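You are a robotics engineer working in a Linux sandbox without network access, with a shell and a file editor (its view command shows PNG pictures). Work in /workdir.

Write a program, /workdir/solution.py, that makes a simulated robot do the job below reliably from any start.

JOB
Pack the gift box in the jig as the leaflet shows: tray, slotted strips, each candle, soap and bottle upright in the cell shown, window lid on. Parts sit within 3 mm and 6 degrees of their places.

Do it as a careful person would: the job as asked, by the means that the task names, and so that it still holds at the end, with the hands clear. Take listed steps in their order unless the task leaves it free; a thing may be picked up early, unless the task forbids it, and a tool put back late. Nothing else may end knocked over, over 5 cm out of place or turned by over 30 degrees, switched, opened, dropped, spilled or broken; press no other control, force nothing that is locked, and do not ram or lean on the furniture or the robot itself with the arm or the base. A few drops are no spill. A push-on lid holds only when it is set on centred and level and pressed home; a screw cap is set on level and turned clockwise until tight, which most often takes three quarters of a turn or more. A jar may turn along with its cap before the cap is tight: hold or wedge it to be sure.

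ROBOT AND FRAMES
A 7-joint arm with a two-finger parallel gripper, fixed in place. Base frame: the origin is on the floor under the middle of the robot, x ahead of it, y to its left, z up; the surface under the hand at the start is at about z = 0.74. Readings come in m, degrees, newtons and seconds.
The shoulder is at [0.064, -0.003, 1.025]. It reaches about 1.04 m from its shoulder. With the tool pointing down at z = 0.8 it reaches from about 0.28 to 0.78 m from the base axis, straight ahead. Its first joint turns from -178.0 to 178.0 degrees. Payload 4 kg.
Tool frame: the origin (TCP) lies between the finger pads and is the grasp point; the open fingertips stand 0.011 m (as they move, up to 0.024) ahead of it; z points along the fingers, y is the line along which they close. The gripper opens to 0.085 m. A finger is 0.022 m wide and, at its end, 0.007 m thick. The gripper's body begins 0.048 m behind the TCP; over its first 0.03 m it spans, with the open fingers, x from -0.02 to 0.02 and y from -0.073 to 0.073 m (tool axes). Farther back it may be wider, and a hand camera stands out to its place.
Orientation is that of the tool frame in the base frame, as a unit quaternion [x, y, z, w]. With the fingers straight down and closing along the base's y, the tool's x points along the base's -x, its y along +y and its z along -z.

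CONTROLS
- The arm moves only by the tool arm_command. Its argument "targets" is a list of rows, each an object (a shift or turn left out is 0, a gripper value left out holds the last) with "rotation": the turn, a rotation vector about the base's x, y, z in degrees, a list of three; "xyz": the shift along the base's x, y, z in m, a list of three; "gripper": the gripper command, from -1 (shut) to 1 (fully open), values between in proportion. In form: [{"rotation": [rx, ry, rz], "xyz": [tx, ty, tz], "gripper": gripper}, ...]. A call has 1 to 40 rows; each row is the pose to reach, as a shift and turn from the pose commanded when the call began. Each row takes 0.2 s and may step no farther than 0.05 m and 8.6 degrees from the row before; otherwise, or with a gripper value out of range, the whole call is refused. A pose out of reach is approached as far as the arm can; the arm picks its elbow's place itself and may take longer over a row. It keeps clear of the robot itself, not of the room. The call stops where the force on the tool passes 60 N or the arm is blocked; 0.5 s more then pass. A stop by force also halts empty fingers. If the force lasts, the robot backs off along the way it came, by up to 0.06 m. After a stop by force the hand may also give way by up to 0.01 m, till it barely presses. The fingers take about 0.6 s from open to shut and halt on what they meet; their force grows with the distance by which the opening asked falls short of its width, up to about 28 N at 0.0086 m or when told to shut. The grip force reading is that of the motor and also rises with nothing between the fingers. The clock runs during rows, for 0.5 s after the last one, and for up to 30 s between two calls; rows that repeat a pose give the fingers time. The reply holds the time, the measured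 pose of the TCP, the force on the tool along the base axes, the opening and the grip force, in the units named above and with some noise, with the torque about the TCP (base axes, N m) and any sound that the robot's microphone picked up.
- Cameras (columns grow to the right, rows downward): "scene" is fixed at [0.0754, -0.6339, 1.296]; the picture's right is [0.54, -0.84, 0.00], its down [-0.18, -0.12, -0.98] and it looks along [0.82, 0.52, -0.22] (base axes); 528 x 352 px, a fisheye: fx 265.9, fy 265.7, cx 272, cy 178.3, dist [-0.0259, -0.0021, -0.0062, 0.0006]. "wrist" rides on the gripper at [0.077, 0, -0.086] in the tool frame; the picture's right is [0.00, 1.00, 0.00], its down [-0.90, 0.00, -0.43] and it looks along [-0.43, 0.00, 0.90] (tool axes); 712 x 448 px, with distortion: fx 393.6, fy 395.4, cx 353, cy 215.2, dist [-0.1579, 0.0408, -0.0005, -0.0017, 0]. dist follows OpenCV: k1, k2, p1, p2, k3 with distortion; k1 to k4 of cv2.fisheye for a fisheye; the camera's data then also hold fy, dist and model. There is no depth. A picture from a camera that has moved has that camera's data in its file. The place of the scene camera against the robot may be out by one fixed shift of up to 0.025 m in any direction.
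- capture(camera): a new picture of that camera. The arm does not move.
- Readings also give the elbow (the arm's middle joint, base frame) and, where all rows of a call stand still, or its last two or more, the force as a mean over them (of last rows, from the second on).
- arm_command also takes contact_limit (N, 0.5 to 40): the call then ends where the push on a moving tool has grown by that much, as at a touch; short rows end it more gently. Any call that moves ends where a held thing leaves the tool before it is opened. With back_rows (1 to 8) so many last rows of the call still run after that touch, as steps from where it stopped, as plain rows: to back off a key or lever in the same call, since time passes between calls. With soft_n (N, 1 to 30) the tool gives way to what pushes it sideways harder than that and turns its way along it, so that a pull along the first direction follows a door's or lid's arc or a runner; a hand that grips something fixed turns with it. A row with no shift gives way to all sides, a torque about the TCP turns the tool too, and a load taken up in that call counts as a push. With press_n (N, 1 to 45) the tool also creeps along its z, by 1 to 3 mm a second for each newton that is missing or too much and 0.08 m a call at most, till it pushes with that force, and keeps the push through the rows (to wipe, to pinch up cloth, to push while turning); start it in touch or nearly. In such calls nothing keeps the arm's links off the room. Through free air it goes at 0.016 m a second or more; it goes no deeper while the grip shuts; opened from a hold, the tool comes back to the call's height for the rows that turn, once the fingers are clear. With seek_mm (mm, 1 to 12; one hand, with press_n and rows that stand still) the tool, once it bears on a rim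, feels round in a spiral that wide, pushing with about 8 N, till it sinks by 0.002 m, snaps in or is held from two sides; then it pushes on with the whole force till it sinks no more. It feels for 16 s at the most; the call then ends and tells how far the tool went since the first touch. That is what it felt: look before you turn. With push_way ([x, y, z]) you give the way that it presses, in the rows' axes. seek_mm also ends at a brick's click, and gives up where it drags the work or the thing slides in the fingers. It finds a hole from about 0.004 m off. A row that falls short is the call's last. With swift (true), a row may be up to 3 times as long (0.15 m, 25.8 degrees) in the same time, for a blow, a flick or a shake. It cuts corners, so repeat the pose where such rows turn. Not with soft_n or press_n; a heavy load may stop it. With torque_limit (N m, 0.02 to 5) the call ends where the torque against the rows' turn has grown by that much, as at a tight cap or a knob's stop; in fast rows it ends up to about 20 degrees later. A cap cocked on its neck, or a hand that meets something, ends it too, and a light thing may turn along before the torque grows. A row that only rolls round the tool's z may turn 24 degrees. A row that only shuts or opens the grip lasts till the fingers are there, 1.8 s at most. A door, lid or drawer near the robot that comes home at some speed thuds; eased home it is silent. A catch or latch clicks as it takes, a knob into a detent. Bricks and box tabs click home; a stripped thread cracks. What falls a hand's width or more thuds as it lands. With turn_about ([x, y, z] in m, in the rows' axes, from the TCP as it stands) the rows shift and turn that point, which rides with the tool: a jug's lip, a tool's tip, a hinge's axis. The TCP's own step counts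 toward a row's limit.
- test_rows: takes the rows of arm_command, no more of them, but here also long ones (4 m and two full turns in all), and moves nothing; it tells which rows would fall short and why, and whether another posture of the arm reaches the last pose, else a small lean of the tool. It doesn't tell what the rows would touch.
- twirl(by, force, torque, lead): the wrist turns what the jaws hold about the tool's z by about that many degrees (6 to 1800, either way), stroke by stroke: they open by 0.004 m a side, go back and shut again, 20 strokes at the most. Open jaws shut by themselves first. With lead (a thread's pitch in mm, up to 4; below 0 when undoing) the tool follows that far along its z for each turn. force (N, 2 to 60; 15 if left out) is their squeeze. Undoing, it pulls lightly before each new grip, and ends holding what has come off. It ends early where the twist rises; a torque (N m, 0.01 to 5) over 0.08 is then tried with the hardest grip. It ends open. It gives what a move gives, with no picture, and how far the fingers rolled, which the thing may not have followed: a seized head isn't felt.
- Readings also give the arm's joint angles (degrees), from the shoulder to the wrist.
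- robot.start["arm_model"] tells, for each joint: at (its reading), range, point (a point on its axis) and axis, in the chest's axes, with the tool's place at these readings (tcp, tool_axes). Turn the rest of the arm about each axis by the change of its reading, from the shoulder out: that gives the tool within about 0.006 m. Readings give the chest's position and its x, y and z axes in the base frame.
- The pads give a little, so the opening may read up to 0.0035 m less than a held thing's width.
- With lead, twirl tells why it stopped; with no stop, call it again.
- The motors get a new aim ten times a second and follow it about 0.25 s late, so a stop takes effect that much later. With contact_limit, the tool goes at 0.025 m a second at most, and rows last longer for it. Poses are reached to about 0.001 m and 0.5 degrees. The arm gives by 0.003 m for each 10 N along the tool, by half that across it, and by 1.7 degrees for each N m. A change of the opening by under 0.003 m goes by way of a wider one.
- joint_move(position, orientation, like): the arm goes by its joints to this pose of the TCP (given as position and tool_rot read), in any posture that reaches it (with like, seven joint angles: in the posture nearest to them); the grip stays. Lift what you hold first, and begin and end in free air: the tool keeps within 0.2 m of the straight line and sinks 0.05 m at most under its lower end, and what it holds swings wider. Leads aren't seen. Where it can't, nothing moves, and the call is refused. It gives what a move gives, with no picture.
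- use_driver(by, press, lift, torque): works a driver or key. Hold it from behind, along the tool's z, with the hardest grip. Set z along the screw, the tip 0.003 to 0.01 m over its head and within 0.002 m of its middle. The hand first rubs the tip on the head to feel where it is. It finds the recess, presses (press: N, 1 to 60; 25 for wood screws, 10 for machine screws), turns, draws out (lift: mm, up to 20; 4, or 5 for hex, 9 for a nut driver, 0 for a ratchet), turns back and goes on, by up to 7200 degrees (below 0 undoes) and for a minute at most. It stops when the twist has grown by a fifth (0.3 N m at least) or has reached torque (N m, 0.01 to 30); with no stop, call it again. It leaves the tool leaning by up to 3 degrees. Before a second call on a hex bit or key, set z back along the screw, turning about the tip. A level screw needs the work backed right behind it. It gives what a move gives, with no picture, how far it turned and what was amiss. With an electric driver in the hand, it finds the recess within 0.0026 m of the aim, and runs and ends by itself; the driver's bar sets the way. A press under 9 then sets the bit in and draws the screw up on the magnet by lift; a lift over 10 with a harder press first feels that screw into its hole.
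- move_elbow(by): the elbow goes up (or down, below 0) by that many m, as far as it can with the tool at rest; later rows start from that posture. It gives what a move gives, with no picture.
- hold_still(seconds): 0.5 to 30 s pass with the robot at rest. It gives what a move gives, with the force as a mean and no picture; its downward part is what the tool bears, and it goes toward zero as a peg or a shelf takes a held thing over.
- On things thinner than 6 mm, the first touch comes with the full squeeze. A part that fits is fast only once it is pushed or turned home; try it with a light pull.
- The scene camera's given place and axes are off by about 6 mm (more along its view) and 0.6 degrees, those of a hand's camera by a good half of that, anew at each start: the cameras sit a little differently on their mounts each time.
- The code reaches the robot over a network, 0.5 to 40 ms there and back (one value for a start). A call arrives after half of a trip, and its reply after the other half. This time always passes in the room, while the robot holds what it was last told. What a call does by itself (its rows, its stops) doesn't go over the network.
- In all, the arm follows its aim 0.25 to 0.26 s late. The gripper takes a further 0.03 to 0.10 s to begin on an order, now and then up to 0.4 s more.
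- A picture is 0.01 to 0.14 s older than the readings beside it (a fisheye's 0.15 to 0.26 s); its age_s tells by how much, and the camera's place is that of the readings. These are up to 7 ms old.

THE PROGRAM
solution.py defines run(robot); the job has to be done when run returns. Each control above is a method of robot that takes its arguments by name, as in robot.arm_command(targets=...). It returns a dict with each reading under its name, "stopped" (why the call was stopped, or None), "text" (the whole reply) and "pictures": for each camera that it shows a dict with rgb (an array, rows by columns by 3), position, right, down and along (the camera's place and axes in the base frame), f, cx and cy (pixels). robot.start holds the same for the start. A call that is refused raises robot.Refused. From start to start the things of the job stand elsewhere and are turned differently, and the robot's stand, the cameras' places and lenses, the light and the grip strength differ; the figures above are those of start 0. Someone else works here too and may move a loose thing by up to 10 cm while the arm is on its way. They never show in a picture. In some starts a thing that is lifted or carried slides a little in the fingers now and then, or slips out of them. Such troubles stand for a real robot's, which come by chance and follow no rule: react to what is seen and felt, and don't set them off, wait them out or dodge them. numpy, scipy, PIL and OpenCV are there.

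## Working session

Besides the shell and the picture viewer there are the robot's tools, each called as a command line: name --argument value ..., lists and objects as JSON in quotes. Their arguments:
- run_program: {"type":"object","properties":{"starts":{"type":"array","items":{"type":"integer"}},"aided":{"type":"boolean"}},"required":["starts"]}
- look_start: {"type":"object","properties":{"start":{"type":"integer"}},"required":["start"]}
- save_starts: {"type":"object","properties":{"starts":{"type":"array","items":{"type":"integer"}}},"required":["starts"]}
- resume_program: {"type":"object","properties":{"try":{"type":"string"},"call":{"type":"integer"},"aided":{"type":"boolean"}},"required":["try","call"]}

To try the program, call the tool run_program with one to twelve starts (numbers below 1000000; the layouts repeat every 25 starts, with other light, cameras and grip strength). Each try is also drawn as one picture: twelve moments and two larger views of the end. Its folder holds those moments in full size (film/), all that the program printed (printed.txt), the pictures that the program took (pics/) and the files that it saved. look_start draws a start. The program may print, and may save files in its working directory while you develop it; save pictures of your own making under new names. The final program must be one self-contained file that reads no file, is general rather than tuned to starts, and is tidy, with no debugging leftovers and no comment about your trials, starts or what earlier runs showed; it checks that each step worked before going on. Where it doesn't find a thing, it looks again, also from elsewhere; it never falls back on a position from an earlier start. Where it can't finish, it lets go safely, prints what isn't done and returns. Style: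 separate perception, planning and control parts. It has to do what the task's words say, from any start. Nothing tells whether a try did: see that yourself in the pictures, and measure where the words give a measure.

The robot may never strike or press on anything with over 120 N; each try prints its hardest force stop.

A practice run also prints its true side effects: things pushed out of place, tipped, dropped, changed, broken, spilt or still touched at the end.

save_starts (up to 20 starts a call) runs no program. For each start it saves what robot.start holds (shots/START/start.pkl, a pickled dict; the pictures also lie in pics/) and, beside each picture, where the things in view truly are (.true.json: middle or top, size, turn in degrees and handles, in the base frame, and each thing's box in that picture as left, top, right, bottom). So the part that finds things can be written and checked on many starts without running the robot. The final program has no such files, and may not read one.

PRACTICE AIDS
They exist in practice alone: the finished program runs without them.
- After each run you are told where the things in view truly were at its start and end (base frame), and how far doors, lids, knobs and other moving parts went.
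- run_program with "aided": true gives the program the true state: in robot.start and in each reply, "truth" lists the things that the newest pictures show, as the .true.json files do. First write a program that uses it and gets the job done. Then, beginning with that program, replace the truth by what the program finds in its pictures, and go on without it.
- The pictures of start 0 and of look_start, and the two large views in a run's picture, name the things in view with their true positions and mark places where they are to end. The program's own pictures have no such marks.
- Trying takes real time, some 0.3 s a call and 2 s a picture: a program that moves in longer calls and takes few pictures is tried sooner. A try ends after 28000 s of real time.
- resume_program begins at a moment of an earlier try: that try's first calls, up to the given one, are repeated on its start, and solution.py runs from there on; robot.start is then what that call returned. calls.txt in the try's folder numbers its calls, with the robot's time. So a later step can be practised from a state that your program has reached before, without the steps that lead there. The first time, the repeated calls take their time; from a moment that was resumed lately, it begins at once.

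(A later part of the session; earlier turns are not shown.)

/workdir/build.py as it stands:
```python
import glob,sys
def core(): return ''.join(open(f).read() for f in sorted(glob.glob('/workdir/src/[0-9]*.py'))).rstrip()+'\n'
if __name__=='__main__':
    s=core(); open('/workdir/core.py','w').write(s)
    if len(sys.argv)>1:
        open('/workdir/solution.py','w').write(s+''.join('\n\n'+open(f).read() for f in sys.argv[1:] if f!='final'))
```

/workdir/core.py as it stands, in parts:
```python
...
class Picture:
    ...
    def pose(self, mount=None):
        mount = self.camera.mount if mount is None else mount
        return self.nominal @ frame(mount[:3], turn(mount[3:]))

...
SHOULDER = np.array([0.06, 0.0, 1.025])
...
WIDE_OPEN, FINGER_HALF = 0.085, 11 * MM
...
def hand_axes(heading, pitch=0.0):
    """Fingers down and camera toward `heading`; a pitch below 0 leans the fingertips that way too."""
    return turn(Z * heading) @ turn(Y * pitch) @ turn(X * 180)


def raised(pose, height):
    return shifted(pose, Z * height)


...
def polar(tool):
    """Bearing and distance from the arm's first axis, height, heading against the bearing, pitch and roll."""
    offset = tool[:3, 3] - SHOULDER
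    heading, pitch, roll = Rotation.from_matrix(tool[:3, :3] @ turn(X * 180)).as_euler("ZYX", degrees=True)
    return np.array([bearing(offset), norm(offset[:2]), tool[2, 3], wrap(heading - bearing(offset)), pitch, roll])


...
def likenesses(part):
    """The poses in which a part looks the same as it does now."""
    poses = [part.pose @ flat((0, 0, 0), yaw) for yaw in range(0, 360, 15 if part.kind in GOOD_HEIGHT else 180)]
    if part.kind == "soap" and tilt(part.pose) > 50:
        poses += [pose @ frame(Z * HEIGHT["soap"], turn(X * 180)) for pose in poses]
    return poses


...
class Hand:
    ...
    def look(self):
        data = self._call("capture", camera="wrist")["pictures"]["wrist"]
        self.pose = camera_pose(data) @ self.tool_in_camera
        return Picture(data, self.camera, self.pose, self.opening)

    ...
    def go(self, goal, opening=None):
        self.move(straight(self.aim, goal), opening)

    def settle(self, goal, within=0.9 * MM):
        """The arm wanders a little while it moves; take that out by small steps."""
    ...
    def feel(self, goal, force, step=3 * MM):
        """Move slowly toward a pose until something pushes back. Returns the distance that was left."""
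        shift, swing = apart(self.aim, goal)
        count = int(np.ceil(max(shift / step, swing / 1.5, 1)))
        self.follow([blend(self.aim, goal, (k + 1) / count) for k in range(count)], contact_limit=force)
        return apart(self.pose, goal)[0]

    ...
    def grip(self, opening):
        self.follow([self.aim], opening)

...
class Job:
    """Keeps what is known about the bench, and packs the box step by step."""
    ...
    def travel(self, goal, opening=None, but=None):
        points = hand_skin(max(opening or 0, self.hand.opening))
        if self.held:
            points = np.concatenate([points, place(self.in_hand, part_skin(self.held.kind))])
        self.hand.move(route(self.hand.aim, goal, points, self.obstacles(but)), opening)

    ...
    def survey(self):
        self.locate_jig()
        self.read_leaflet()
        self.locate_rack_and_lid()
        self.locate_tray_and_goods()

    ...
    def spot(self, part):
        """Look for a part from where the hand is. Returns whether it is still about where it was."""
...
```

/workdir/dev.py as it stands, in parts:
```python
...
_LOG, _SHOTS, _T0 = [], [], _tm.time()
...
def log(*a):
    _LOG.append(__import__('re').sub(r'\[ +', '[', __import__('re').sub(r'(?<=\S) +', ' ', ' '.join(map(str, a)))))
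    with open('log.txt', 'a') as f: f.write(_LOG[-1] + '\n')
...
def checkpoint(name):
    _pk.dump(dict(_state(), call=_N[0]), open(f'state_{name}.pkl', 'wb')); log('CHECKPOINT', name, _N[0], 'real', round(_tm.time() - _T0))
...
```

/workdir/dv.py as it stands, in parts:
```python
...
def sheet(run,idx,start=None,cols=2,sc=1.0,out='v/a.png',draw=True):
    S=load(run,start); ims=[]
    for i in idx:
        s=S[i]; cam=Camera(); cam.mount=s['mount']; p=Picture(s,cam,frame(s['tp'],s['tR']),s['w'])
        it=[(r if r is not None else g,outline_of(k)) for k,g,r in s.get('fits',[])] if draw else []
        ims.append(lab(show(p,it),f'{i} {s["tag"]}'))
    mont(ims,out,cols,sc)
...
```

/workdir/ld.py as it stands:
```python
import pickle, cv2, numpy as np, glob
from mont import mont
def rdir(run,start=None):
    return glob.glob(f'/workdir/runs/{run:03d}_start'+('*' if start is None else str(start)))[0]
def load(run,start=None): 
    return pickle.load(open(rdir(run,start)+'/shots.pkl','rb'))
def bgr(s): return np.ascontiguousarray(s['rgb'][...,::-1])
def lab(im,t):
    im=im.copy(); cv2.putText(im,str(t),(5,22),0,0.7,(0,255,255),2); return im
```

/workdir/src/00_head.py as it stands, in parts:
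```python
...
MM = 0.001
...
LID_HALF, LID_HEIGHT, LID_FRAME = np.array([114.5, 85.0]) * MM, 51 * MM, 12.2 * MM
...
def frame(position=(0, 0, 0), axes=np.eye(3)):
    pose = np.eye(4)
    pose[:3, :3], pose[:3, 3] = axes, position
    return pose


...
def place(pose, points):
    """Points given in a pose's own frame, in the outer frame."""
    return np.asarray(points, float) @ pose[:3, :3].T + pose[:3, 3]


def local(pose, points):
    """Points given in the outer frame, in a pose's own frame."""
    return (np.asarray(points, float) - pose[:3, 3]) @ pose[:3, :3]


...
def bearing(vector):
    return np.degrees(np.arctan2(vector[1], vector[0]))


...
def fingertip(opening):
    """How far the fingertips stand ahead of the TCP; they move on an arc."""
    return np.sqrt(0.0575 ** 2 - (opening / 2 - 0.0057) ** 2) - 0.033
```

```bash
cd /workdir && cat src/10_picture.py
```

```text
# ======================================================================================
# Perception: pictures
# ======================================================================================

# A colour is a stretch in the plane (log red/green, log blue/green), which shade hardly
# changes, with a tolerance. The bench top serves as the white balance.
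BENCH_CHROMA = np.array([-0.11, -0.22])
COLOURS = {
    "bench": [((-0.11, -0.22), (-0.12, -0.23), 0.06)],
    "grey": [((0.02, 0.02), (0.05, -0.03), 0.06)],
    "paper": [((0.09, -0.12), (0.10, -0.14), 0.05)],
    "jig": [((0.28, -0.20), (0.52, -0.45), 0.07)],
    "kraft": [((0.27, -0.38), (0.58, -0.90), 0.12)],
    "brown": [((0.28, -0.26), (0.55, -0.85), 0.15), ((0.28, -0.20), (0.52, -0.45), 0.09)],
    "ribbon": [((0.66, 0.05), (0.90, 0.14), 0.11)],
    "candle": [((-0.24, -0.40), (-0.50, -0.75), 0.12)],
    "soap": [((0.38, 0.00), (0.52, 0.06), 0.13)],
    "amber": [((0.74, 0.35), (0.86, -1.40), 0.17)],
}


class Camera:
    """What is learnt about the wrist camera: how it sits on its mount, and its colour cast."""

    def __init__(self):
        self.mount = np.zeros(6)
        self.cast = None

    def balance(self, chroma):
        centre = BENCH_CHROMA
        for radius in (0.09, 0.06, 0.04):
            near = chroma[norm(chroma - centre) < radius]
            if len(near) < 200:
                return np.zeros(2)
            centre = np.median(near, axis=0)
        self.cast = centre - BENCH_CHROMA
        return self.cast


def camera_pose(data):
    u, _, v = np.linalg.svd(np.column_stack([data["right"], data["down"], data["along"]]))
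    return frame(data["position"], u @ v)


class Picture:
    """A picture of the wrist camera, with the hand's pose and opening at that moment."""

    def __init__(self, data, camera, tool, opening):
        self.camera, self.tool = camera, tool
        self.rgb = np.asarray(data["rgb"], np.float32)
        self.nominal = camera_pose(data)
        self.focal = np.array([data["f"], data.get("fy", data["f"])])
        self.centre = np.array([data["cx"], data["cy"]])
        self.distortion = np.array(data.get("dist", np.zeros(5)), float)
        self.logs = np.log(cv2.GaussianBlur(self.rgb, (0, 0), 0.8) + 2)
        chroma = self.logs[..., [0, 2]] - self.logs[..., [1]]
        cast = camera.balance(chroma[::4, ::4]) if camera.cast is None else camera.cast
        self.chroma = (chroma - cast).astype(np.float32)
        self.free = self._free_of_fingers(opening)
        self._colours = {}

    def pose(self, mount=None):
        mount = self.camera.mount if mount is None else mount
        return self.nominal @ frame(mount[:3], turn(mount[3:]))

    @property
    def eye(self):
        return self.pose()[:3, 3]

    def project(self, points, mount=None):
        seen = local(self.pose(mount), points)
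        ideal = seen[..., :2] / np.maximum(seen[..., 2:], 1e-3)
        x, y = ideal[..., 0], ideal[..., 1]
        r2 = np.minimum(x * x + y * y, 3)
        k1, k2, p1, p2, k3 = self.distortion
        skew = np.stack([2 * p1 * x * y + p2 * (r2 + 2 * x * x), p1 * (r2 + 2 * y * y) + 2 * p2 * x * y], -1)
        bent = ideal * (1 + r2 * (k1 + r2 * (k2 + r2 * k3)))[..., None] + skew * (r2 < 3)[..., None]
        return bent * self.focal + self.centre

    def rays(self, pixels):
        bent = (np.asarray(pixels, float).reshape(-1, 1, 2) - self.centre) / self.focal
        ideal = cv2.undistortPoints(bent, np.eye(3), self.distortion).reshape(-1, 2)
        return unit(np.column_stack([ideal, np.ones(len(ideal))]) @ self.pose()[:3, :3].T)

    def colour(self, name):
        """For each pixel, from 0 to 1, how well it matches a named colour."""
        if name not in self._colours:
            self._colours[name] = colour_match(self.chroma, name)
        return self._colours[name]

    def read(self, image, pixels):
        """Values of an image of this picture's size between its pixels."""
        grid = np.clip(pixels, -9, 9999).astype(np.float32).reshape(-1, pixels.shape[-2], 2)
        values = cv2.remap(image, grid, None, cv2.INTER_LINEAR, borderValue=0)
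        return values.reshape(pixels.shape[:-1] + image.shape[2:])

    def shows(self, pixels):
        return self.read(self.free, pixels) > 0.99

    def sample(self, name, points):
        """Colour match where points appear; NaN where they are out of sight."""
        pixels = self.project(points)
        return np.where(self.shows(pixels), self.read(self.colour(name), pixels), np.nan)

    def _free_of_fingers(self, opening):
        free = np.zeros(self.rgb.shape[:2], np.uint8)
        free[3:-3, 3:-3] = 1
        for side, piece in product((-1, 1), finger_pieces(opening, margin=1.5 * MM)):
            pixels = self.project(place(self.tool, piece * (1, side, 1)))
            cv2.fillConvexPoly(free, cv2.convexHull(np.clip(pixels, -3000, 3000).astype(np.int32)), 0)
        return free.astype(np.float32)


def colour_match(chroma, name):
    match = 0
    for start, end, tolerance in COLOURS[name]:
        run = np.subtract(end, start).astype(np.float32)
        a, b = chroma[..., 0] - np.float32(start[0]), chroma[..., 1] - np.float32(start[1])
        share = np.clip((a * run[0] + b * run[1]) / (run @ run), 0, 1)
        miss = ((a - share * run[0]) ** 2 + (b - share * run[1]) ** 2) / np.float32(tolerance ** 2)
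        match = np.maximum(match, 1 / (1 + miss ** 3))
    return match


def finger_pieces(opening, margin=0.0):
    """Corners of the convex pieces of the finger on the tool's +y side."""
    face, tip = opening / 2, fingertip(opening)

    def section(back, half_width, inner, outer):
        return [(x, y, tip - back) for x in (-half_width - margin, half_width + margin) for y in (inner, outer + margin)]

    end = section(-margin, 0.011, face - margin / 3, face + 0.007)
    root = section(0.037, 0.011, face - margin / 3, face + 0.014)
    joint = section(0.039, 0.019, face + 0.001, face + 0.018)
    knuckle = section(0.047, 0.019, face + 0.001, face + 0.031)
    palm = section(tip + 0.064, 0.019, 0.010, 0.066 + face / 6)
    return [np.array(a + b) for a, b in ((end, root), (joint, knuckle), (knuckle, palm))]


# ======================================================================================
# Perception: fitting the edges of a known shape to pictures
# ======================================================================================

# Points on edges, in a part's frame, with the edges' direction and the way out of the face
# that they bound. `look` is that face's colour, "bright" (brighter than what lies beyond)
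# or "any".
Edges = namedtuple("Edges", "points along outward look")
Fit = namedtuple("Fit", "pose support count spread")
MOUNT_SLACK = [3 * MM, 3 * MM, 5 * MM, 0.3, 0.3, 0.3]


def line(start, end, outward, look, spacing=6 * MM):
    start, end = np.asarray(start, float), np.asarray(end, float)
    count = max(2, int(norm(end - start) / spacing))
    points = start + np.outer((np.arange(count) + 0.5) / count, end - start)
    return Edges(points, np.tile(unit(end - start), (count, 1)), np.tile(outward, (count, 1)).astype(float), look)


def rectangle(half, height, look, inward=False, spacing=6 * MM):
    edges = []
    for out, run in ((X, Y), (-X, Y), (Y, X), (-Y, X)):
        middle, reach = out * (*half, 0) + Z * height, run * (*half, 0) * 0.96
        edges.append(line(middle - reach, middle + reach, -out if inward else out, look, spacing))
    return edges


def some(edges, keep):
    return Edges(edges.points[keep], edges.along[keep], edges.outward[keep], edges.look)


def box(half, bottom, top):
    return np.array([(-half[0], -half[1], bottom), (half[0], half[1], top)])


def crosses(corners, eye, points, beyond=False):
    """Whether the sight lines to points pass through a box before them, or also beyond them."""
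    run = points - eye
    run = np.where(np.abs(run) < 1e-9, 1e-9, run)
    ends = (corners[:, None] - eye) / run
    enter, leave = ends.min(axis=0).max(axis=1), ends.max(axis=0).min(axis=1)
    return (enter < leave) & (leave > 0) & (beyond | (enter < 1))


def silhouette(boxes, eye, look, spacing=6 * MM):
    """The outline of a body made of boxes, as seen from `eye`."""
    edges = []
    for index, corners in enumerate(boxes):
        for axis, i, j in product(range(3), (0, 1), (0, 1)):
            a, b = (axis + 1) % 3, (axis + 2) % 3
            out_a, out_b = np.eye(3)[a] * (2 * i - 1), np.eye(3)[b] * (2 * j - 1)
            ends = corners.copy()
            ends[:, a], ends[:, b] = corners[i, a], corners[j, b]
            if ((eye - ends[0]) @ out_a > 0) == ((eye - ends[0]) @ out_b > 0):
                continue
            edge = line(ends[0], ends[1], out_a + out_b, look, spacing)
            for other in boxes[:index] + boxes[index + 1:]:
                edge = some(edge, ~crosses(other, eye, edge.points, beyond=True))
            edges.append(edge)
    return edges


def project_edges(picture, pose, edges):
    """For each look, the edge points in the part's and the base frame, their pixels and outward normals."""
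    for look in sorted({edge.look for edge in edges if len(edge.points)}):
        own, along, outward = (np.concatenate([edge[k] for edge in edges if edge.look == look]) for k in range(3))
        points = place(pose, np.array([own, own + along * 1e-4, own + outward * 1e-4]))
        pixels, ahead, beside = picture.project(points)
        normal = unit(ahead - pixels)[:, ::-1] * (1, -1)
        normal *= np.sign(np.sum((beside - pixels) * normal, axis=1))[:, None]
        yield look, own, points[0], pixels, normal


def scan_edges(poses, shifts, outline, pictures, width=2 * MM):
    """Try each pose at each shift; returns each at its best shift, the best first."""
    ranked = []
    for pose in poses:
        score = np.zeros(len(shifts))
        for picture in pictures:
            for look, _, points, _, normal in project_edges(picture, pose, outline(local(pose, picture.eye))):
                centre = points.mean(axis=0)
                pixels = picture.project(points) + (picture.project(centre + shifts) - picture.project(centre))[:, None]
                step = normal * max(2.0, width * picture.focal[0] / norm(centre - picture.eye))
                image = picture.colour(look) if look in COLOURS else picture.logs
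                fall = picture.read(image, pixels - step) - picture.read(image, pixels + step)
                if look not in COLOURS:
                    fall = np.clip((fall.mean(axis=-1) if look == "bright" else norm(fall) / np.sqrt(3)) / 0.35, -1, 1)
                score += np.sum((fall - 0.3) * picture.shows(pixels), axis=1)
        ranked.append((score.max(), shifted(pose, shifts[score.argmax()])))
    return [pose for _, pose in sorted(ranked, key=lambda item: -item[0])]


def lattice(half, step, heights=(0.0,)):
    ticks = np.arange(-round(half / step), round(half / step) + 1) * step
    return np.array(list(product(ticks, ticks, heights)))


def match_edges(picture, pose, edges, reach):
    """Search across projected edges for those in the picture.

    Returns the part's points in sight, the pixels found, their normals and which were found.
    """
    results = []
    for look, own, points, pixels, normal in project_edges(picture, pose, edges):
        shown = picture.shows(pixels[:, None] + normal[:, None] * [[-2], [2]]).all(axis=1)
        if not shown.any():
            continue
        own, points, pixels, normal = (a[shown] for a in (own, points, pixels, normal))
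        tangent = normal[:, ::-1] * (1, -1)
        span = np.maximum(reach * picture.focal[0] / norm(points - picture.eye), 1.5)
        steps = np.arange(-np.ceil(span.max()) - 3, np.ceil(span.max()) + 3.1, 0.5)
        across = pixels[:, None] + normal[:, None] * steps[:, None]

        def profile(image):
            return sum(picture.read(image, across + k * tangent[:, None]) for k in (-1.5, -0.5, 0.5, 1.5)) / 4

        colours = profile(picture.rgb)
        fall = colours[:, 3:-5] + colours[:, 2:-6] - colours[:, 5:-3] - colours[:, 6:-2]
        slope = np.maximum(fall.mean(axis=2), 0) if look == "bright" else norm(fall) / np.sqrt(3)
        offsets = steps[4:-4]
        score = np.sqrt(slope) * (slope > 3) * picture.shows(across[:, 4:-4])
        if look in COLOURS:
            match = profile(picture.colour(look))
            score = score * np.maximum(match[:, :-8] - match[:, 8:] - 0.2, 0)
        score = score * np.maximum(1 - 0.5 * (offsets / span[:, None]) ** 2, 0) * (np.abs(offsets) <= span[:, None])
        before, at, after = slope[:, :-2], slope[:, 1:-1], slope[:, 2:]
        score = score[:, 1:-1] * ((at >= before) & (at > after))
        best = np.arange(len(own)), score.argmax(axis=1)
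        fraction = 0.5 * (before - after)[best] / np.minimum((before - 2 * at + after)[best], -1e-6)
        offset = offsets[1:-1][best[1]] + 0.5 * np.clip(fraction, -1, 1)
        results.append((own, pixels + normal * offset[:, None], normal, score[best] > 0))
    return [np.concatenate(column) for column in zip(*results)]


def nudged(pose, change):
    return pose @ frame(change[:3], turn(change[3:6]))


def fit_edges(guess, outline, pictures, reach, slack, calibrate=False):
    """Move a part from a guessed pose until its edges lie on those in the pictures.

    `outline(eye)` gives the edges that an eye in the part's frame sees, `reach` is how far off
    they may be, and `slack` how far the part may shift along and turn about its own axes.
    With `calibrate`, the camera's seat on its mount is fitted along with the part.
    """
    camera = pictures[0].camera
    slack = np.concatenate([slack, MOUNT_SLACK if calibrate else []])
    state = np.concatenate([np.zeros(6), camera.mount if calibrate else []]) / slack
    reaches = [reach * 0.6 ** k for k in range(12) if reach * 0.6 ** k > 1.2 * MM] + [1.2 * MM, 1.0 * MM]
    support, count, covariance = 0.0, 0, np.eye(len(state))
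    for reach in reaches:
        pose = nudged(guess, state * slack)
        matches = [(p, match_edges(p, pose, outline(local(pose, p.eye)), reach)) for p in pictures]
        matches = [(p, found) for p, found in matches if found]
        if not matches:
            return Fit(pose, 0.0, 0, slack[:6])

        def misses(values):
            values = values * slack
            moved, mount = nudged(guess, values), values[6:] if calibrate else None
            return np.concatenate([np.sum((p.project(place(moved, own), mount) - pixels) * normal, axis=1)[found]
                                   for p, (own, pixels, normal, found) in matches])

        scale = max(0.4, 0.25 * reach * pictures[0].focal[0] / norm(pose[:3, 3] - pictures[0].eye))
        miss = misses(state)
        jacobian = np.column_stack([(misses(state + 1e-3 * step) - miss) / 1e-3 for step in np.eye(len(state))])
        change = np.zeros(len(state))
        for _ in range(6):
            weight = 1 / (1 + ((miss + jacobian @ change) / scale) ** 2) / (2.5 * scale) ** 2
            covariance = np.linalg.inv(jacobian.T @ (jacobian * weight[:, None]) + np.eye(len(state)))
            change = -covariance @ (jacobian.T @ (weight * miss) + state)
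        state = state + change
        if calibrate:
            camera.mount = (state * slack)[6:]
        count = int(np.sum(np.abs(misses(state)) < 1.0))
        support = count / sum(len(found[0]) for _, found in matches)
    return Fit(nudged(guess, state * slack), support, count, (np.sqrt(np.diag(covariance)) * slack)[:6])


def slack(x, y, z, roll, pitch, yaw):
    """How far a part may be off, given in millimetres and degrees."""
    return np.array([x * MM, y * MM, z * MM, roll, pitch, yaw])


# ======================================================================================
# Perception: searching the bench for a shape
# ======================================================================================

def ground_grid(centre, half, height, step):
    x, y = np.meshgrid(np.arange(-half, half, step), np.arange(-half, half, step))
    return np.stack([x + centre[0], y + centre[1], np.full_like(x, height)], axis=-1)


def evidence(pictures, colour, points, strict=True):
    """From -1 to 1, whether points show a colour (in all pictures if `strict`); 0 if unseen."""
    stack = np.array([picture.sample(colour, points) for picture in pictures])
    seen = np.isfinite(stack)
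    value = np.where(seen, stack, 1).min(axis=0) if strict else np.nansum(stack, axis=0) / np.maximum(seen.sum(axis=0), 1)
    return np.where(seen.any(axis=0), 2 * value - 1, 0).astype(np.float32)


def search(layers, grid, radius, yaws, keep=1):
    """The best level poses of a pattern, each with its score of at most 1.

    A layer is a map of evidence on `grid` with a function that tells where, in the part's
    frame, the evidence should be there (1) and where it should not (-1).
    """
    step = grid[0, 1, 0] - grid[0, 0, 0]
    ticks = np.arange(-int(radius / step), int(radius / step) + 1) * step
    window = np.stack(np.meshgrid(ticks, ticks, [0.0]), axis=-1)[:, :, 0]
    scores = []
    for yaw in yaws:
        own, total, parts = local(flat((0, 0, 0), yaw), window), 0, 0
        for values, pattern in layers:
            wanted = pattern(own[..., 0], own[..., 1])
            signs = [sign for sign in (1, -1) if np.any(wanted == sign)]
            kernel = sum(sign * (wanted == sign) / np.sum(wanted == sign) for sign in signs)
            total = total + cv2.filter2D(values, -1, kernel.astype(np.float32), borderType=cv2.BORDER_CONSTANT)
            parts += len(signs)
        scores.append(total / parts)
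    best, which = np.max(scores, axis=0), np.argmax(scores, axis=0)
    found = []
    for _ in range(keep):
        at = np.unravel_index(best.argmax(), best.shape)
        found.append((float(best[at]), flat(grid[at], yaws[which[at]])))
        best[norm(grid - grid[at]) < radius] = -1
    return found


def outside(x, y, half):
    """How far points lie outside a rectangle (inside: below 0)."""
    return np.maximum(np.abs(x) - half[0], np.abs(y) - half[1])


def slab(half, depth, rim):
    """Pattern of a rectangle: filled to `depth` from its edge, with a clear `rim` around it."""
    def pattern(x, y):
        distance = outside(x, y, half)
        return ((distance < 0) & (distance > -depth)).astype(int) - ((distance > 0) & (distance < rim))
    return pattern
```

```bash
cd /workdir && cat src/20_things.py src/25_goods.py src/27_parts.py
```

```text
# ======================================================================================
# Perception: the jig, the tray, the strips and the lid
# ======================================================================================

def board_outline(eye):
    return rectangle(JIG_HALF, -JIG_BEVEL, "brown")


def jig_outline(eye):
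    edges = [edge for edge in board_outline(eye) if (eye - edge.points[0]) @ edge.outward[0] < 0]
    blocks = [(s * BLOCK_OUTER[0] * X, s * X, Y) for s in (-1, 1)]
    blocks += [(s * BLOCK_OUTER[1] * Y + t * BLOCK_SPREAD * X, s * Y, X) for s, t in product((-1, 1), (-1, 1))]
    for middle, out, run in blocks:
        top = middle + BLOCK_HEIGHT * Z
        edges.append(line(top - run * BLOCK_HALF_LENGTH * 0.9, top + run * BLOCK_HALF_LENGTH * 0.9, out, "bright"))
        for side in (-run, run):
            corner = top + side * BLOCK_HALF_LENGTH
            edges.append(line(corner - out * 0.002, corner - out * 0.011, side, "bright", 3 * MM))
    return edges


def find_jig(pictures):
    """The jig, with its x to the robot's right and its y away from the robot, or None."""
    grid = ground_grid((0.45, 0.2), 0.65, TABLE_HEIGHT + JIG_THICKNESS, 6 * MM)
    layers = [(evidence(pictures, "jig", grid), slab(JIG_HALF, 0.2, 0)),
              (evidence(pictures, "brown", grid), slab(JIG_HALF, 0.02, 0.02))]
    (score, pose), = search(layers, grid, 0.21, np.arange(0, 180, 3))
    if score < 0.4:
        return None
    if pose[:2, 1] @ pose[:2, 3] < 0:
        pose = pose @ flat((0, 0, 0), 180)
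    fit = fit_edges(pose, board_outline, pictures, 12 * MM, slack(10, 10, 3, 0.5, 0.5, 3))
    return fit.pose if fit.support > 0.4 else None


def calibrate_on_jig(jig, pictures):
    """Fit the jig and the camera's mount together to pictures taken from several sides."""
    level = flat((*jig[:2, 3], TABLE_HEIGHT + JIG_THICKNESS), bearing(jig[:3, 0]))
    loose = slack(10, 10, 0.03, 0.02, 0.02, 2)
    rough = fit_edges(level, board_outline, pictures, 14 * MM, loose, calibrate=True)
    return fit_edges(rough.pose, jig_outline, pictures, 2 * MM, loose, calibrate=True)


def tray_silhouette(eye):
    return silhouette([box(TRAY_HALF, 0, TRAY_STEP), box(RIM_OUTER, TRAY_STEP, TRAY_HEIGHT)], eye, "brown")


def tray_rim(eye, spacing=6 * MM):
    """Both edges of the rim's top, which is lit better than the walls below it."""
    edges = rectangle(RIM_OUTER, TRAY_HEIGHT, "bright", spacing=spacing)
    for edge in rectangle(RIM_INNER, TRAY_HEIGHT, "bright", inward=True, spacing=spacing):
        if (eye - edge.points[0]) @ edge.outward[0] > 0.1 * eye[2]:
            edges.append(some(edge, np.abs(np.abs(edge.points[:, 1]) - CELL / 2) > 6 * MM))
    return edges


def tray_outline(eye):
    return tray_silhouette(eye) + tray_rim(eye)


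def refine_tray(guess, pictures, reach):
    """The silhouette guides best on the bench, and the rim on the jig, which is brown too."""
    roughs = [fit_edges(guess, outline, pictures, reach, slack(10, 10, 5, 3, 3, 4)) for outline in (tray_silhouette, tray_rim)]
    return max((fit_edges(rough.pose, tray_outline, pictures, 1.5 * MM, slack(3, 3, 3, 2, 2, 2)) for rough in roughs),
               key=lambda fit: fit.count)


def find_tray(pictures, near, within):
    grid = ground_grid(near, within + 0.15, TABLE_HEIGHT + MAT_THICKNESS + TRAY_HEIGHT, 5 * MM)
    layers = [(evidence(pictures, "kraft", grid), slab(RIM_OUTER, 0.2, 0.02))]
    fits = [refine_tray(shifted(pose, -TRAY_HEIGHT * Z), pictures, 12 * MM)
            for score, pose in search(layers, grid, 0.17, np.arange(0, 180, 3), keep=2) if score > 0.35]
    return best_fit(fits)


def best_fit(fits, support=0.5, count=30):
    return max((fit for fit in fits if fit.support > support and fit.count > count), key=lambda fit: fit.count, default=None)


def strip_outline(kind, buried=0.0):
    """Edges of a strip whose lowest `buried` is hidden."""
    half = np.array([STRIP_LENGTH[kind], STRIP_THICKNESS]) / 2

    def outline(eye):
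        edges = silhouette([box(half, buried, STRIP_HEIGHT)], eye, "brown", 4 * MM)
        edges = [edge for edge in edges if edge.points[:, 2].max() > buried + MM]
        side = Y * np.sign(eye[1])
        top = side * half[1] + STRIP_HEIGHT * Z
        return edges + [line(top - half[0] * X, top + half[0] * X, side, "bright")]
    return outline


RACK = ["short"] * 3 + ["long"] * 2


def refine_standing_strip(kind, guess, pictures, reach):
    return fit_edges(guess, strip_outline(kind, PAD_THICKNESS - STRIP_FOOT), pictures, reach, slack(5, 4, 0.5, 2, 0.3, 2))


def find_rack(pictures, jig):
    """The poses of the five strips that stand in the pad, from near to far, or None."""
    def pattern(x, y):
        wanted = np.zeros(x.shape, int)
        for index, kind in enumerate(RACK):
            off, end = np.abs(y - (index - 2) * STRIP_PITCH), np.abs(x) - STRIP_LENGTH[kind] / 2
            wanted += (off < 2.5 * MM) & (end < 0)
            wanted -= (off < 2.5 * MM) & (end > 4 * MM) & (end < 0.03) | (np.abs(off - 0.014) < 2 * MM) & (end < 0)
        return wanted

    foot = TABLE_HEIGHT + STRIP_FOOT
    grid = ground_grid(place(jig, (-0.33, -0.08, 0)), 0.27, foot + 0.7 * STRIP_HEIGHT, 2.5 * MM)
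    yaws = bearing(jig[:3, 0]) + np.arange(-20, 20.1, 1.5)
    (score, rack), = search([(evidence(pictures, "brown", grid, strict=False), pattern)], grid, 0.16, yaws)
    rack[2, 3] = foot
    fits = [refine_standing_strip(kind, rack @ frame((index - 2) * STRIP_PITCH * Y), pictures, 6 * MM)
            for index, kind in enumerate(RACK)]
    return [fit.pose for fit in fits] if score > 0.25 and all(fit.support > 0.3 for fit in fits) else None


def lid_silhouette(eye):
    return silhouette([box(LID_HALF, 0, LID_HEIGHT)], eye, "brown")


def lid_outline(eye):
    edges = lid_silhouette(eye) + rectangle(LID_HALF - LID_FRAME, LID_HEIGHT, "bright", inward=True)
    edges += [edge for edge in rectangle(LID_HALF, LID_HEIGHT, "bright") if (eye - edge.points[0]) @ edge.outward[0] > 0]
    edges = [some(edge, np.abs(edge.points[:, 0]) > RIBBON_HALF + 3 * MM) for edge in edges]
    for across, along in product((-1, 1), (-1, 1)):
        start = np.array([across * RIBBON_HALF, along * 0.025, LID_HEIGHT])
        edges.append(line(start, start + along * 0.055 * Y, across * X, "ribbon"))
    return edges


def refine_lid(guess, pictures, reach):
    rough = fit_edges(guess, lid_silhouette, pictures, reach, slack(10, 10, 5, 3, 3, 4))
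    return fit_edges(rough.pose, lid_outline, pictures, 2.5 * MM, slack(3, 3, 3, 2, 2, 2))


def find_lid(pictures, near, within):
    def ribbon(x, y):
        return (outside(x, y, (RIBBON_HALF, LID_HALF[1])) < 0).astype(int)

    grid = ground_grid(near, within + 0.15, TABLE_HEIGHT + PAD_THICKNESS + LID_HEIGHT, 4 * MM)
    layers = [(evidence(pictures, "kraft", grid, strict=False), slab(LID_HALF, LID_FRAME, 0.02)),
              (evidence(pictures, "ribbon", grid, strict=False), ribbon)]
    fits = [refine_lid(shifted(pose, -LID_HEIGHT * Z), pictures, 12 * MM)
            for score, pose in search(layers, grid, 0.17, np.arange(0, 180, 3), keep=2) if score > 0.15]
    return best_fit(fits, support=0.4)


# ======================================================================================
# Perception: the goods and the leaflet
# ======================================================================================

GOOD_COLOUR = {"candle": "candle", "soap": "soap", "bottle": "amber"}
BEVEL = 0.4 * MM
PRINTED_CHROMA = {"candle": (-0.08, -0.46), "soap": (0.46, -0.14), "bottle": (0.22, -0.17)}


def ring(eye, radius, height, half, look, way=0):
    """The "near" or "far" half of a circle round the axis; `way` points out of its face along the axis."""
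    angles = np.radians(bearing(eye) + np.arange(5, 360, 10))
    radial = np.column_stack([np.cos(angles), np.sin(angles), np.zeros(len(angles))])
    near = radial @ eye > radius
    edge = Edges(radial * radius + height * Z, np.cross(Z, radial), np.tile(way * Z, (len(angles), 1)) if way else radial, look)
    return some(edge, near if half == "near" else ~near)


def flanks(eye, radius, low, high, look):
    """The two lines where a cylinder's side turns away from the eye."""
    distance = norm(eye[:2])
    if distance < 2 * radius:
        return []
    sides = [turn(Z * (bearing(eye) + sign * np.degrees(np.arccos(radius / distance)))) @ X for sign in (-1, 1)]
    return [line(side * radius + low * Z, side * radius + high * Z, side, look, 3 * MM) for side in sides]


def end_face(eye, radius, height, way, look):
    """Edges of the end of a cylinder that faces along `way` of its axis."""
    radius, height = radius - BEVEL, height - 2 * way * BEVEL
    if (eye[2] - height) * way > 0:
        return [ring(eye, radius, height, "far", look), ring(eye, radius, height, "near", "any")]
    return [ring(eye, radius, height, "near", look, way)]


def good_outline(kind):
    height, colour = GOOD_HEIGHT[kind], GOOD_COLOUR[kind]

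    def cylinder(eye):
        edges = end_face(eye, GOOD_RADIUS, height, 1, colour) + end_face(eye, GOOD_RADIUS, 0, -1, colour)
        if kind == "candle":
            return edges + flanks(eye, GOOD_RADIUS, 0, height, colour)
        if norm(eye[:2]) > 0.25 * norm(eye):
            edges += [ring(eye, GOOD_RADIUS, z, "near", colour, way) for z, way in zip(SOAP_BAND, (1, -1))]
        return edges + flanks(eye, GOOD_RADIUS, 0, SOAP_BAND[0], colour) + flanks(eye, GOOD_RADIUS, SOAP_BAND[1], height, colour)

    def bottle(eye):
        cap = end_face(eye, CAP_RADIUS, height, 1, "any") + flanks(eye, CAP_RADIUS, CAP_FOOT, height, "any")
        body = end_face(eye, GOOD_RADIUS, 0, -1, "any") + flanks(eye, GOOD_RADIUS, 0, BOTTLE_SHOULDER, "any")
        if norm(eye[:2]) > 0.25 * norm(eye):
            body += [ring(eye, GOOD_RADIUS, z, "near", "bright", way) for z, way in zip(BOTTLE_LABEL, (-1, 1))]
        if eye[2] > 0.6 * norm(eye):
            far = ring(eye, GOOD_RADIUS, BOTTLE_SHOULDER, "far", colour)
            body.append(some(far, ~crosses(box((CAP_RADIUS, CAP_RADIUS), CAP_FOOT, height), eye, far.points)))
            body.append(ring(eye, CAP_RADIUS, CAP_FOOT, "near", colour, 1))
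        return cap + body

    return bottle if kind == "bottle" else cylinder


def colour_cover(good, pictures):
    """The share of a good's coloured surface that shows this colour."""
    height = GOOD_HEIGHT[good.kind]
    radial = np.array([turn(Z * angle) @ X for angle in range(0, 360, 15)])
    if good.kind == "bottle":
        patches = [(radial * 0.015 + (BOTTLE_SHOULDER + 4 * MM) * Z, unit(radial + Z))]
    else:
        patches = [(radial * GOOD_RADIUS + share * height * Z, radial) for share in (0.15, 0.25, 0.75, 0.85)]
        patches += [(radial * 0.012 + end * height * Z, np.tile((2 * end - 1) * Z, (len(radial), 1))) for end in (0, 1)]
    points, normals = (np.concatenate(column) for column in zip(*patches))
    values = []
    for picture in pictures:
        facing = np.sum(unit(local(good.pose, picture.eye) - points) * normals, axis=1) > 0.5
        values.extend(picture.sample(GOOD_COLOUR[good.kind], place(good.pose, points))[facing])
    return float(np.nanmean(values)) if np.isfinite(values).any() else 0.0


def refine_good(kind, guess, pictures, reach=3 * MM):
    """Fit a good's edges; the support of the result also weighs in its colour."""
    fit = fit_edges(guess, good_outline(kind), pictures, reach, slack(5, 5, 4, 6, 6, 0.01))
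    return fit._replace(support=fit.support * min(1.0, colour_cover(Part(kind, fit.pose), pictures) / 0.6))


def resting_poses(kind, spot, ground):
    """Ways in which a good may rest about a spot: upright, leaning, and lying."""
    mark = 0.65 * GOOD_HEIGHT[kind]
    yield frame((*spot[:2], ground))
    for lean, count in ((9, 6), (17, 10)):
        for yaw in np.arange(count) * 360 / count:
            axis = turn(Z * yaw) @ turn(Y * lean) @ Z
            yield pointing((*spot[:2], ground + mark + 2 * MM) - mark * axis, axis)
    for yaw in range(0, 360 if kind == "bottle" else 180, 15):
        axis = turn(Z * yaw) @ X
        yield pointing((*spot[:2], ground + GOOD_RADIUS) - (mark if kind == "bottle" else GOOD_HEIGHT[kind] / 2) * axis, axis)


def fit_good(kind, spot, pictures, ground=TABLE_HEIGHT):
    """The best pose of a good that was glimpsed at a spot, or None."""
    pictures = [p for p in pictures if p.shows(p.project(spot[None])).all()]
    pictures = sorted(pictures, key=lambda p: norm(p.eye - spot))[:3]
    if not pictures:
        return None
    shifts = lattice(21 * MM, 3 * MM, (0, MAT_THICKNESS))
    guesses = scan_edges(resting_poses(kind, spot, ground), shifts, good_outline(kind), pictures)
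    return best_fit([refine_good(kind, guess, pictures) for guess in guesses[:3]], count=25)


def find_goods(pictures, near, within, kinds=tuple(GOOD_HEIGHT), ground=TABLE_HEIGHT):
    """All goods that rest at about the height `ground` within a distance of a point."""
    step = 3 * MM
    grid = ground_grid(near, within + 0.03, ground + 0.038, step)
    disc = cv2.getStructuringElement(cv2.MORPH_ELLIPSE, (13, 13)).astype(np.float32)
    fits = []
    for kind in kinds:
        stack = np.array([picture.sample(GOOD_COLOUR[kind], grid) for picture in pictures])
        shown = (np.nansum(stack, axis=0) / np.maximum(np.isfinite(stack).sum(axis=0), 1)).astype(np.float32)
        score = cv2.GaussianBlur(cv2.filter2D(shown, -1, disc / disc.sum()), (0, 0), 1.0)
        score[norm(grid[..., :2] - near[:2]) > within] = 0
        for _ in range(8):
            at = np.unravel_index(score.argmax(), score.shape)
            if score[at] < (0.08 if kind == "bottle" else 0.25):
                break
            spot = grid[at]
            score[norm(grid - spot) < 0.036] = 0
            fit = fit_good(kind, spot, pictures, ground)
            if fit is not None:
                fits.append((fit.support, Part(kind, fit.pose)))
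    goods = []
    for _, good in sorted(fits, key=lambda item: -item[0]):
        if all(norm(good.middle - other.middle) > 0.03 for other in goods):
            goods.append(with_top_up(good, pictures))
    return goods


def with_top_up(good, pictures):
    """A lying candle's top is the end with the wick; a soap's two ends are alike."""
    flipped = Part(good.kind, good.pose @ frame(Z * GOOD_HEIGHT[good.kind], turn(X * 180)))
    if good.kind == "bottle" or tilt(good.pose) < 50:
        return good
    if good.kind == "soap":
        return good if tilt(good.pose) < 90 else flipped
    return max((good, flipped), key=lambda candidate: wick_contrast(candidate, pictures))


def wick_contrast(good, pictures):
    """How much the line that would be a candle's wick stands out from what lies beside it."""
    contrast = 0.0
    for picture in pictures:
        axis = good.pose[:3, 2]
        side = unit(np.cross(axis, picture.eye - good.top))
        points = good.top + np.arange(3, 7.1, 0.5)[:, None, None] * MM * axis + np.arange(-4, 4.1, 0.5)[:, None] * MM * side
        pixels = picture.project(points)
        if picture.shows(pixels).all():
            values = np.log(picture.read(picture.rgb, pixels) + 5)
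            ridge = values[:, 4:-4] - (values[:, :-8] + values[:, 8:]) / 2
            contrast += norm(ridge).max(axis=1).mean()
    return contrast


def find_plan(pictures, jig):
    """The pose of the leaflet's view from above, with x to the right and y up, or None."""
    sheet = jig @ frame((0, 0.215, -JIG_THICKNESS), turn(X * (90 - LEAFLET_LEAN)))
    grid = ground_grid((0.09, 0.07), 0.16, 0.0, 2 * MM)
    layers = [(-evidence(pictures, "paper", place(sheet, grid), strict=False), slab(PLAN_HALF, 0.012, 0.008)),
              (evidence(pictures, "brown", place(sheet, grid), strict=False), slab(PLAN_HALF, 0.008, 0.008))]
    fits = []
    for _, pose in search(layers, grid, 0.065, np.arange(-9, 10, 3), keep=2):
        sight = unit(place(sheet, pose[:3, 3]) - pictures[0].eye)
        centre = pictures[0].eye + sight * (place(sheet, PLAN_CENTRE[1] * Y)[2] - pictures[0].eye[2]) / sight[2]
        fits.append(fit_edges(frame(centre, sheet[:3, :3]), lambda eye: rectangle(PLAN_HALF, 0, "brown", spacing=3 * MM),
                              pictures, 8 * MM, slack(10, 10, 10, 4, 6, 4)))
    best = best_fit(fits, support=0.6)
    return None if best is None else best.pose


def cell_centre(row, column):
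    """Rows count from the far side, columns from the left."""
    return np.array([(column - 1.5) * CELL, (1 - row) * CELL, 0.0])


def read_plan(pictures, plan):
    """The kind of good for each (row, column) as the leaflet shows it, or None if unclear."""
    scale = PLAN_HALF[0] / JIG_HALF[0]
    patch = ground_grid((0, 0), 0.009, 0.0, 2 * MM).reshape(-1, 3)
    layout = {}
    for cell in product(range(3), range(4)):
        points = place(plan, (cell_centre(*cell) + patch) * scale)
        seen = [(p, p.project(points)) for p in pictures if p.shows(p.project(points)).all()]
        if not seen:
            return None
        chroma = np.median(np.concatenate([p.read(p.chroma, pixels) for p, pixels in seen]), axis=0)
        layout[cell] = min(PRINTED_CHROMA, key=lambda kind: norm(chroma - PRINTED_CHROMA[kind]))
    kinds = list(layout.values())
    return layout if all(kinds.count(kind) == 4 for kind in GOOD_HEIGHT) else None


# ======================================================================================
# Perception: keeping track of a part
# ======================================================================================

def outline_of(kind):
    if kind in STRIP_LENGTH:
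        return strip_outline(kind)
    return good_outline(kind) if kind in GOOD_HEIGHT else {"tray": tray_outline, "lid": lid_outline}[kind]


def refit(part, pictures):
    """The pose of a part that rests near where it was last seen, or None if it is not there."""
    if part.kind in GOOD_HEIGHT:
        fit = best_fit([refine_good(part.kind, part.pose, pictures)], support=0.7, count=25)
        fit = fit or fit_good(part.kind, part.middle, pictures, part.pose[2, 3] - GOOD_RADIUS * np.sin(np.radians(tilt(part.pose))))
    elif part.kind in STRIP_LENGTH:
        fit = best_fit([refine_standing_strip(part.kind, part.pose, pictures, 4 * MM)])
    else:
        fit = best_fit([(refine_tray if part.kind == "tray" else refine_lid)(part.pose, pictures, 5 * MM)], support=0.45)
    return None if fit is None else fit.pose


def refit_held(part, picture):
    """The pose of a part between the pads, where it can only slide and swivel, or None."""
    across = np.abs(part.pose[:3, :3].T @ picture.tool[:3, 1]) > 0.7
    room = slack(*np.where(across, 0.3, 4), *np.where(across, 3, 0.5))
    if part.kind in GOOD_HEIGHT:
        room[5] = 0.01
    elif part.kind != "lid":
        room = np.minimum(room, slack(4, 4, 0.3, 0.2, 0.2, 0.5))

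    def outline(eye):
        """In the hand's shadow, cardboard loses its colour."""
        return [edge._replace(look="any") if edge.look == "brown" else edge for edge in outline_of(part.kind)(eye)]

    fit = best_fit([fit_edges(part.pose, outline, [picture], reach, room) for reach in (1.5 * MM, 5 * MM)], support=0.4, count=15)
    return None if fit is None else fit.pose
```

View /workdir/start0/pics/000_scene.png

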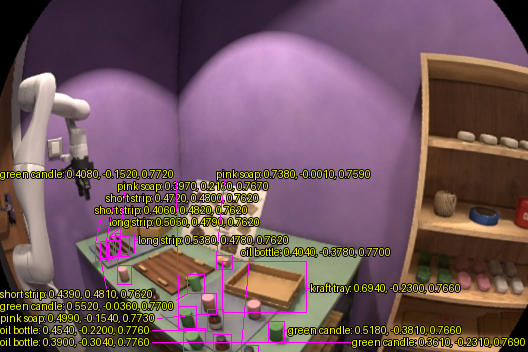

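```bash
cd /workdir && ls runs | tail -20; cat data.py; python3 -c "
from dv import *
S=load(16,1)
for i,s in enumerate(S): print(i,s['tag'],s['call'])
sheet(16,[4,5,6,len(S)-1],1,draw=False)
"
```

```text
010_start15
010_start16
010_start17
010_start18
010_start19
010_start20
010_start21
010_start22
010_start23
010_start24
010_start25
011_start1
011_start2
012_start1
013_start1
014_start1
015_start1
016_start1
016_start4
017_start1
from ld import *
import os
def survey(k):
    if k==0: return load(10,25)
    if k in(3,5): return load(8,k)
    return load(9 if k<15 else 10,k)
def truth(S):
    T={}
    for s in S:
        for t in s['truth']: T[(t['name'],tuple(t['centre']))]=t
    return list(T.values())
0 locate_jig 2
1 locate_jig 4
2 locate_jig 6
3 locate_jig 8
4 read_leaflet 10
5 locate_rack_and_lid 12
6 locate_rack_and_lid 14
7 locate_tray_and_goods 16
8 locate_tray_and_goods 18
9 locate_tray_and_goods 20
10 locate_tray_and_goods 22
11 pack_tray>pick>spot 24
12 pack_tray>carry>inspect 30
13 pack_tray>measure_tray 37
14 pack_strip>pick>spot 39
15 pack_strip>carry>inspect 45
```

View /workdir/v/a.png

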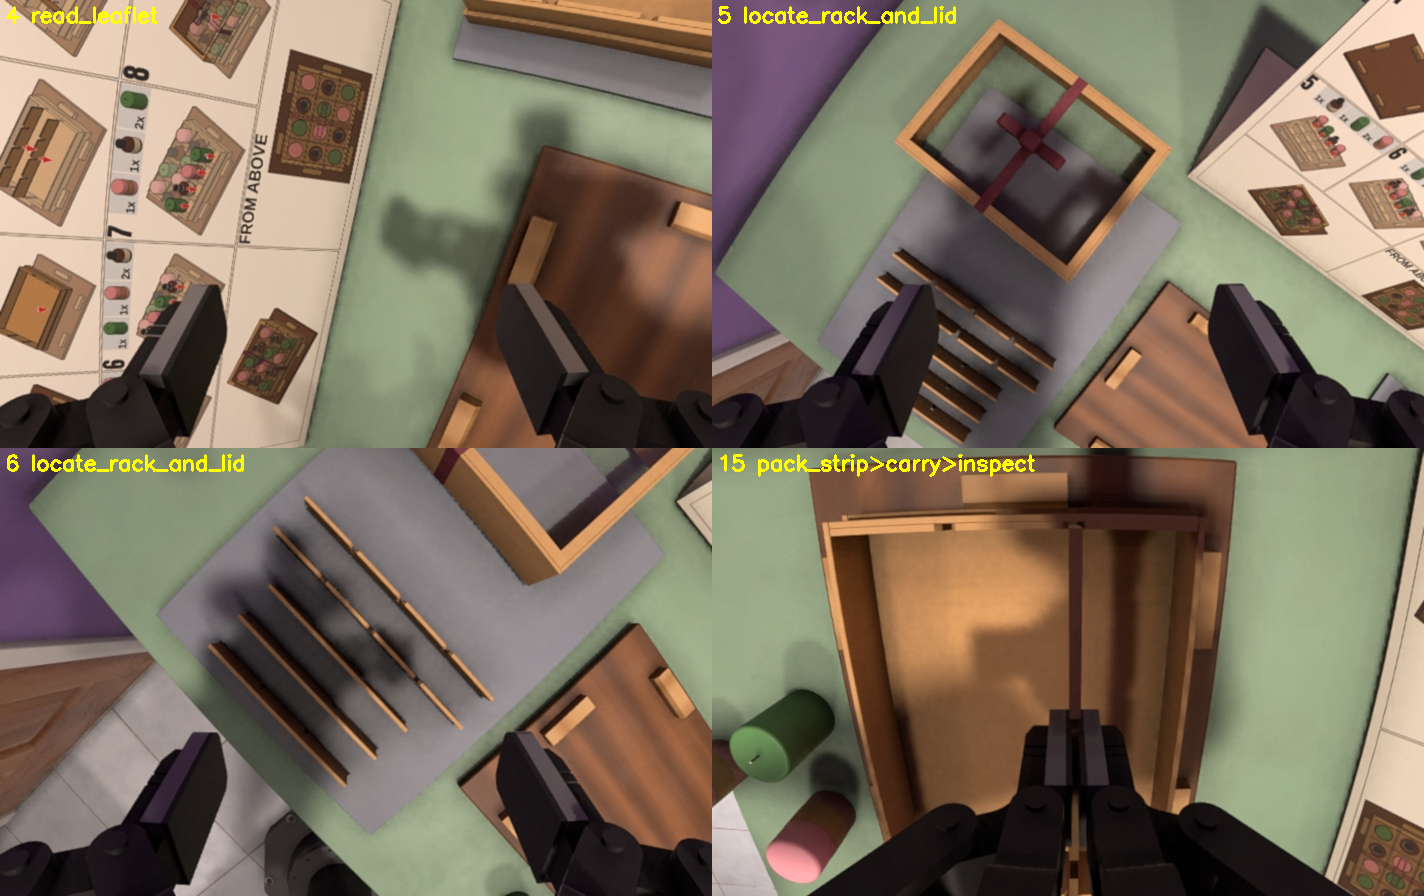

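```bash
cd /workdir && cat > exp/bow.py <<'EOF'
def _main(robot):
    job=Job(robot); job.survey(); hand=job.hand; lid=job.lid
    lid.pose=min(likenesses(lid),key=lambda p:abs(polar(p@frame((0,0,.06),hand_axes(0)))[3]))
    log('==',[t for t in _SHOTS[5]['truth'] if 'lid' in t['name']])
    job.travel(lid.pose@frame((0,0,LID_HEIGHT+.08),hand_axes(0,-10)),0.0)
    job.spot(lid)
    for h,p in ((90,-10),(0,-10)):
        hand.go(lid.pose@frame((0,0,LID_HEIGHT+.05),hand_axes(h if bearing(lid.pose[:3,0])-bearing(lid.pose[:3,3]-SHOULDER)<0 else -h,0)),WIDE_OPEN); hand.look()
    hand.grip(0.0)
    for x,y in ((0,0),(22,0),(35,0),(48,0),(58,0),(-35,0),(-40,40),(0,-40),(0,14),(0,20)):
        T=lid.pose@frame((x*MM,y*MM,LID_HEIGHT+fingertip(0)),hand_axes(0,0))
        hand.go(raised(T,.028)); hand.settle(raised(T,.028)); hand.feel(raised(T,-.006),2.0,step=2*MM)
        log('== touch',x,y,(local(lid.pose,place(hand.pose,Z*fingertip(0)))*1000-(0,0,51)).round(1))
        hand.go(raised(T,.028))
    hand.look()
    checkpoint('probe')
EOF
python3 build.py dev.py exp/bow.py
```

```text
(no output)
```

run_program --starts '[16]' --aided true

```text
start 16: the program ran to its end; ended at 136 s after 89 calls; force stops 0; side effects: none; picture: runs/018_start16/film.png
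truly, at the start (base frame, m): kraft tray middle [0.715, 0.217, 0.766], turned -130.0 degrees; long strip middle [0.057, 0.589, 0.762], turned -44.0 degrees; long strip middle [0.08, 0.613, 0.762], turned -44.0 degrees; short strip middle [-0.011, 0.518, 0.762], turned -44.0 degrees; short strip middle [0.012, 0.542, 0.762], turned -44.0 degrees; short strip middle [0.034, 0.566, 0.762], turned -44.0 degrees; green candle middle [0.319, 0.179, 0.766], turned -116.0 degrees; oil bottle middle [0.25, 0.201, 0.77], turned -21.0 degrees; pink soap middle [0.492, 0.105, 0.773], turned -40.0 degrees; green candle middle [0.532, -0.085, 0.769], turned 171.0 degrees; oil bottle middle [0.191, 0.271, 0.77], turned 102.0 degrees; pink soap middle [0.519, 0.163, 0.773], turned -45.0 degrees; green candle middle [0.644, -0.045, 0.766], turned -168.0 degrees; oil bottle middle [0.467, 0.235, 0.776], turned 110.0 degrees; pink soap middle [0.5, 0.469, 0.767], turned -39.0 degrees; green candle middle [0.485, 0.027, 0.772], turned 97.0 degrees
truly, at the end (base frame, m): kraft tray middle [0.715, 0.217, 0.766], turned -130.0 degrees; long strip middle [0.057, 0.589, 0.762], turned -44.0 degrees; long strip middle [0.08, 0.613, 0.762], turned -44.0 degrees; short strip middle [-0.011, 0.518, 0.762], turned -44.0 degrees; short strip middle [0.012, 0.542, 0.762], turned -44.0 degrees; short strip middle [0.034, 0.566, 0.762], turned -44.0 degrees; green candle middle [0.319, 0.179, 0.766], turned -116.0 degrees; oil bottle middle [0.25, 0.201, 0.77], turned -21.0 degrees; pink soap middle [0.492, 0.105, 0.773], turned -40.0 degrees; green candle middle [0.532, -0.085, 0.769], turned 171.0 degrees; oil bottle middle [0.191, 0.271, 0.77], turned 102.0 degrees; pink soap middle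 [0.519, 0.163, 0.773], turned -45.0 degrees; green candle middle [0.644, -0.045, 0.766], turned -168.0 degrees; oil bottle middle [0.467, 0.235, 0.776], turned 110.0 degrees; pink soap middle [0.5, 0.469, 0.767], turned -39.0 degrees; green candle middle [0.485, 0.027, 0.772], turned 97.0 degrees
```

```bash
cd /workdir && grep '==' runs/018_start16/log.txt | cut -c1-600; grep refit runs/018_start16/log.txt; python3 -c "
from dv import *
S=load(18,16)
sheet(18,[11,12,13,14],16,draw=False)
"
```

```text
== []
== touch 0 0 [-0.3 -1.9 18.5]
== touch 22 0 [23.1 1. 16. ]
== touch 35 0 [35.9 -0.8 16.3]
== touch 48 0 [47.4 -0.7 -2.7]
== touch 58 0 [56.2 -0.2 -2.7]
== touch -35 0 [-34.9 0.2 16.2]
== touch -40 40 [-39.7 40.3 -2.4]
== touch 0 -40 [1.6 -39.8 -0.1]
== touch 0 14 [-0.3 13.9 17.7]
== touch 0 20 [0.6 20.4 -0.2]
    refit lid [181.6 673.1 752. ] yaw 141.56 lean [0.1 0.17] moved [0.1 -0. 0.1] [0.3 -0. 0. ] [(0.67, 34), (0.83, 109)]
```

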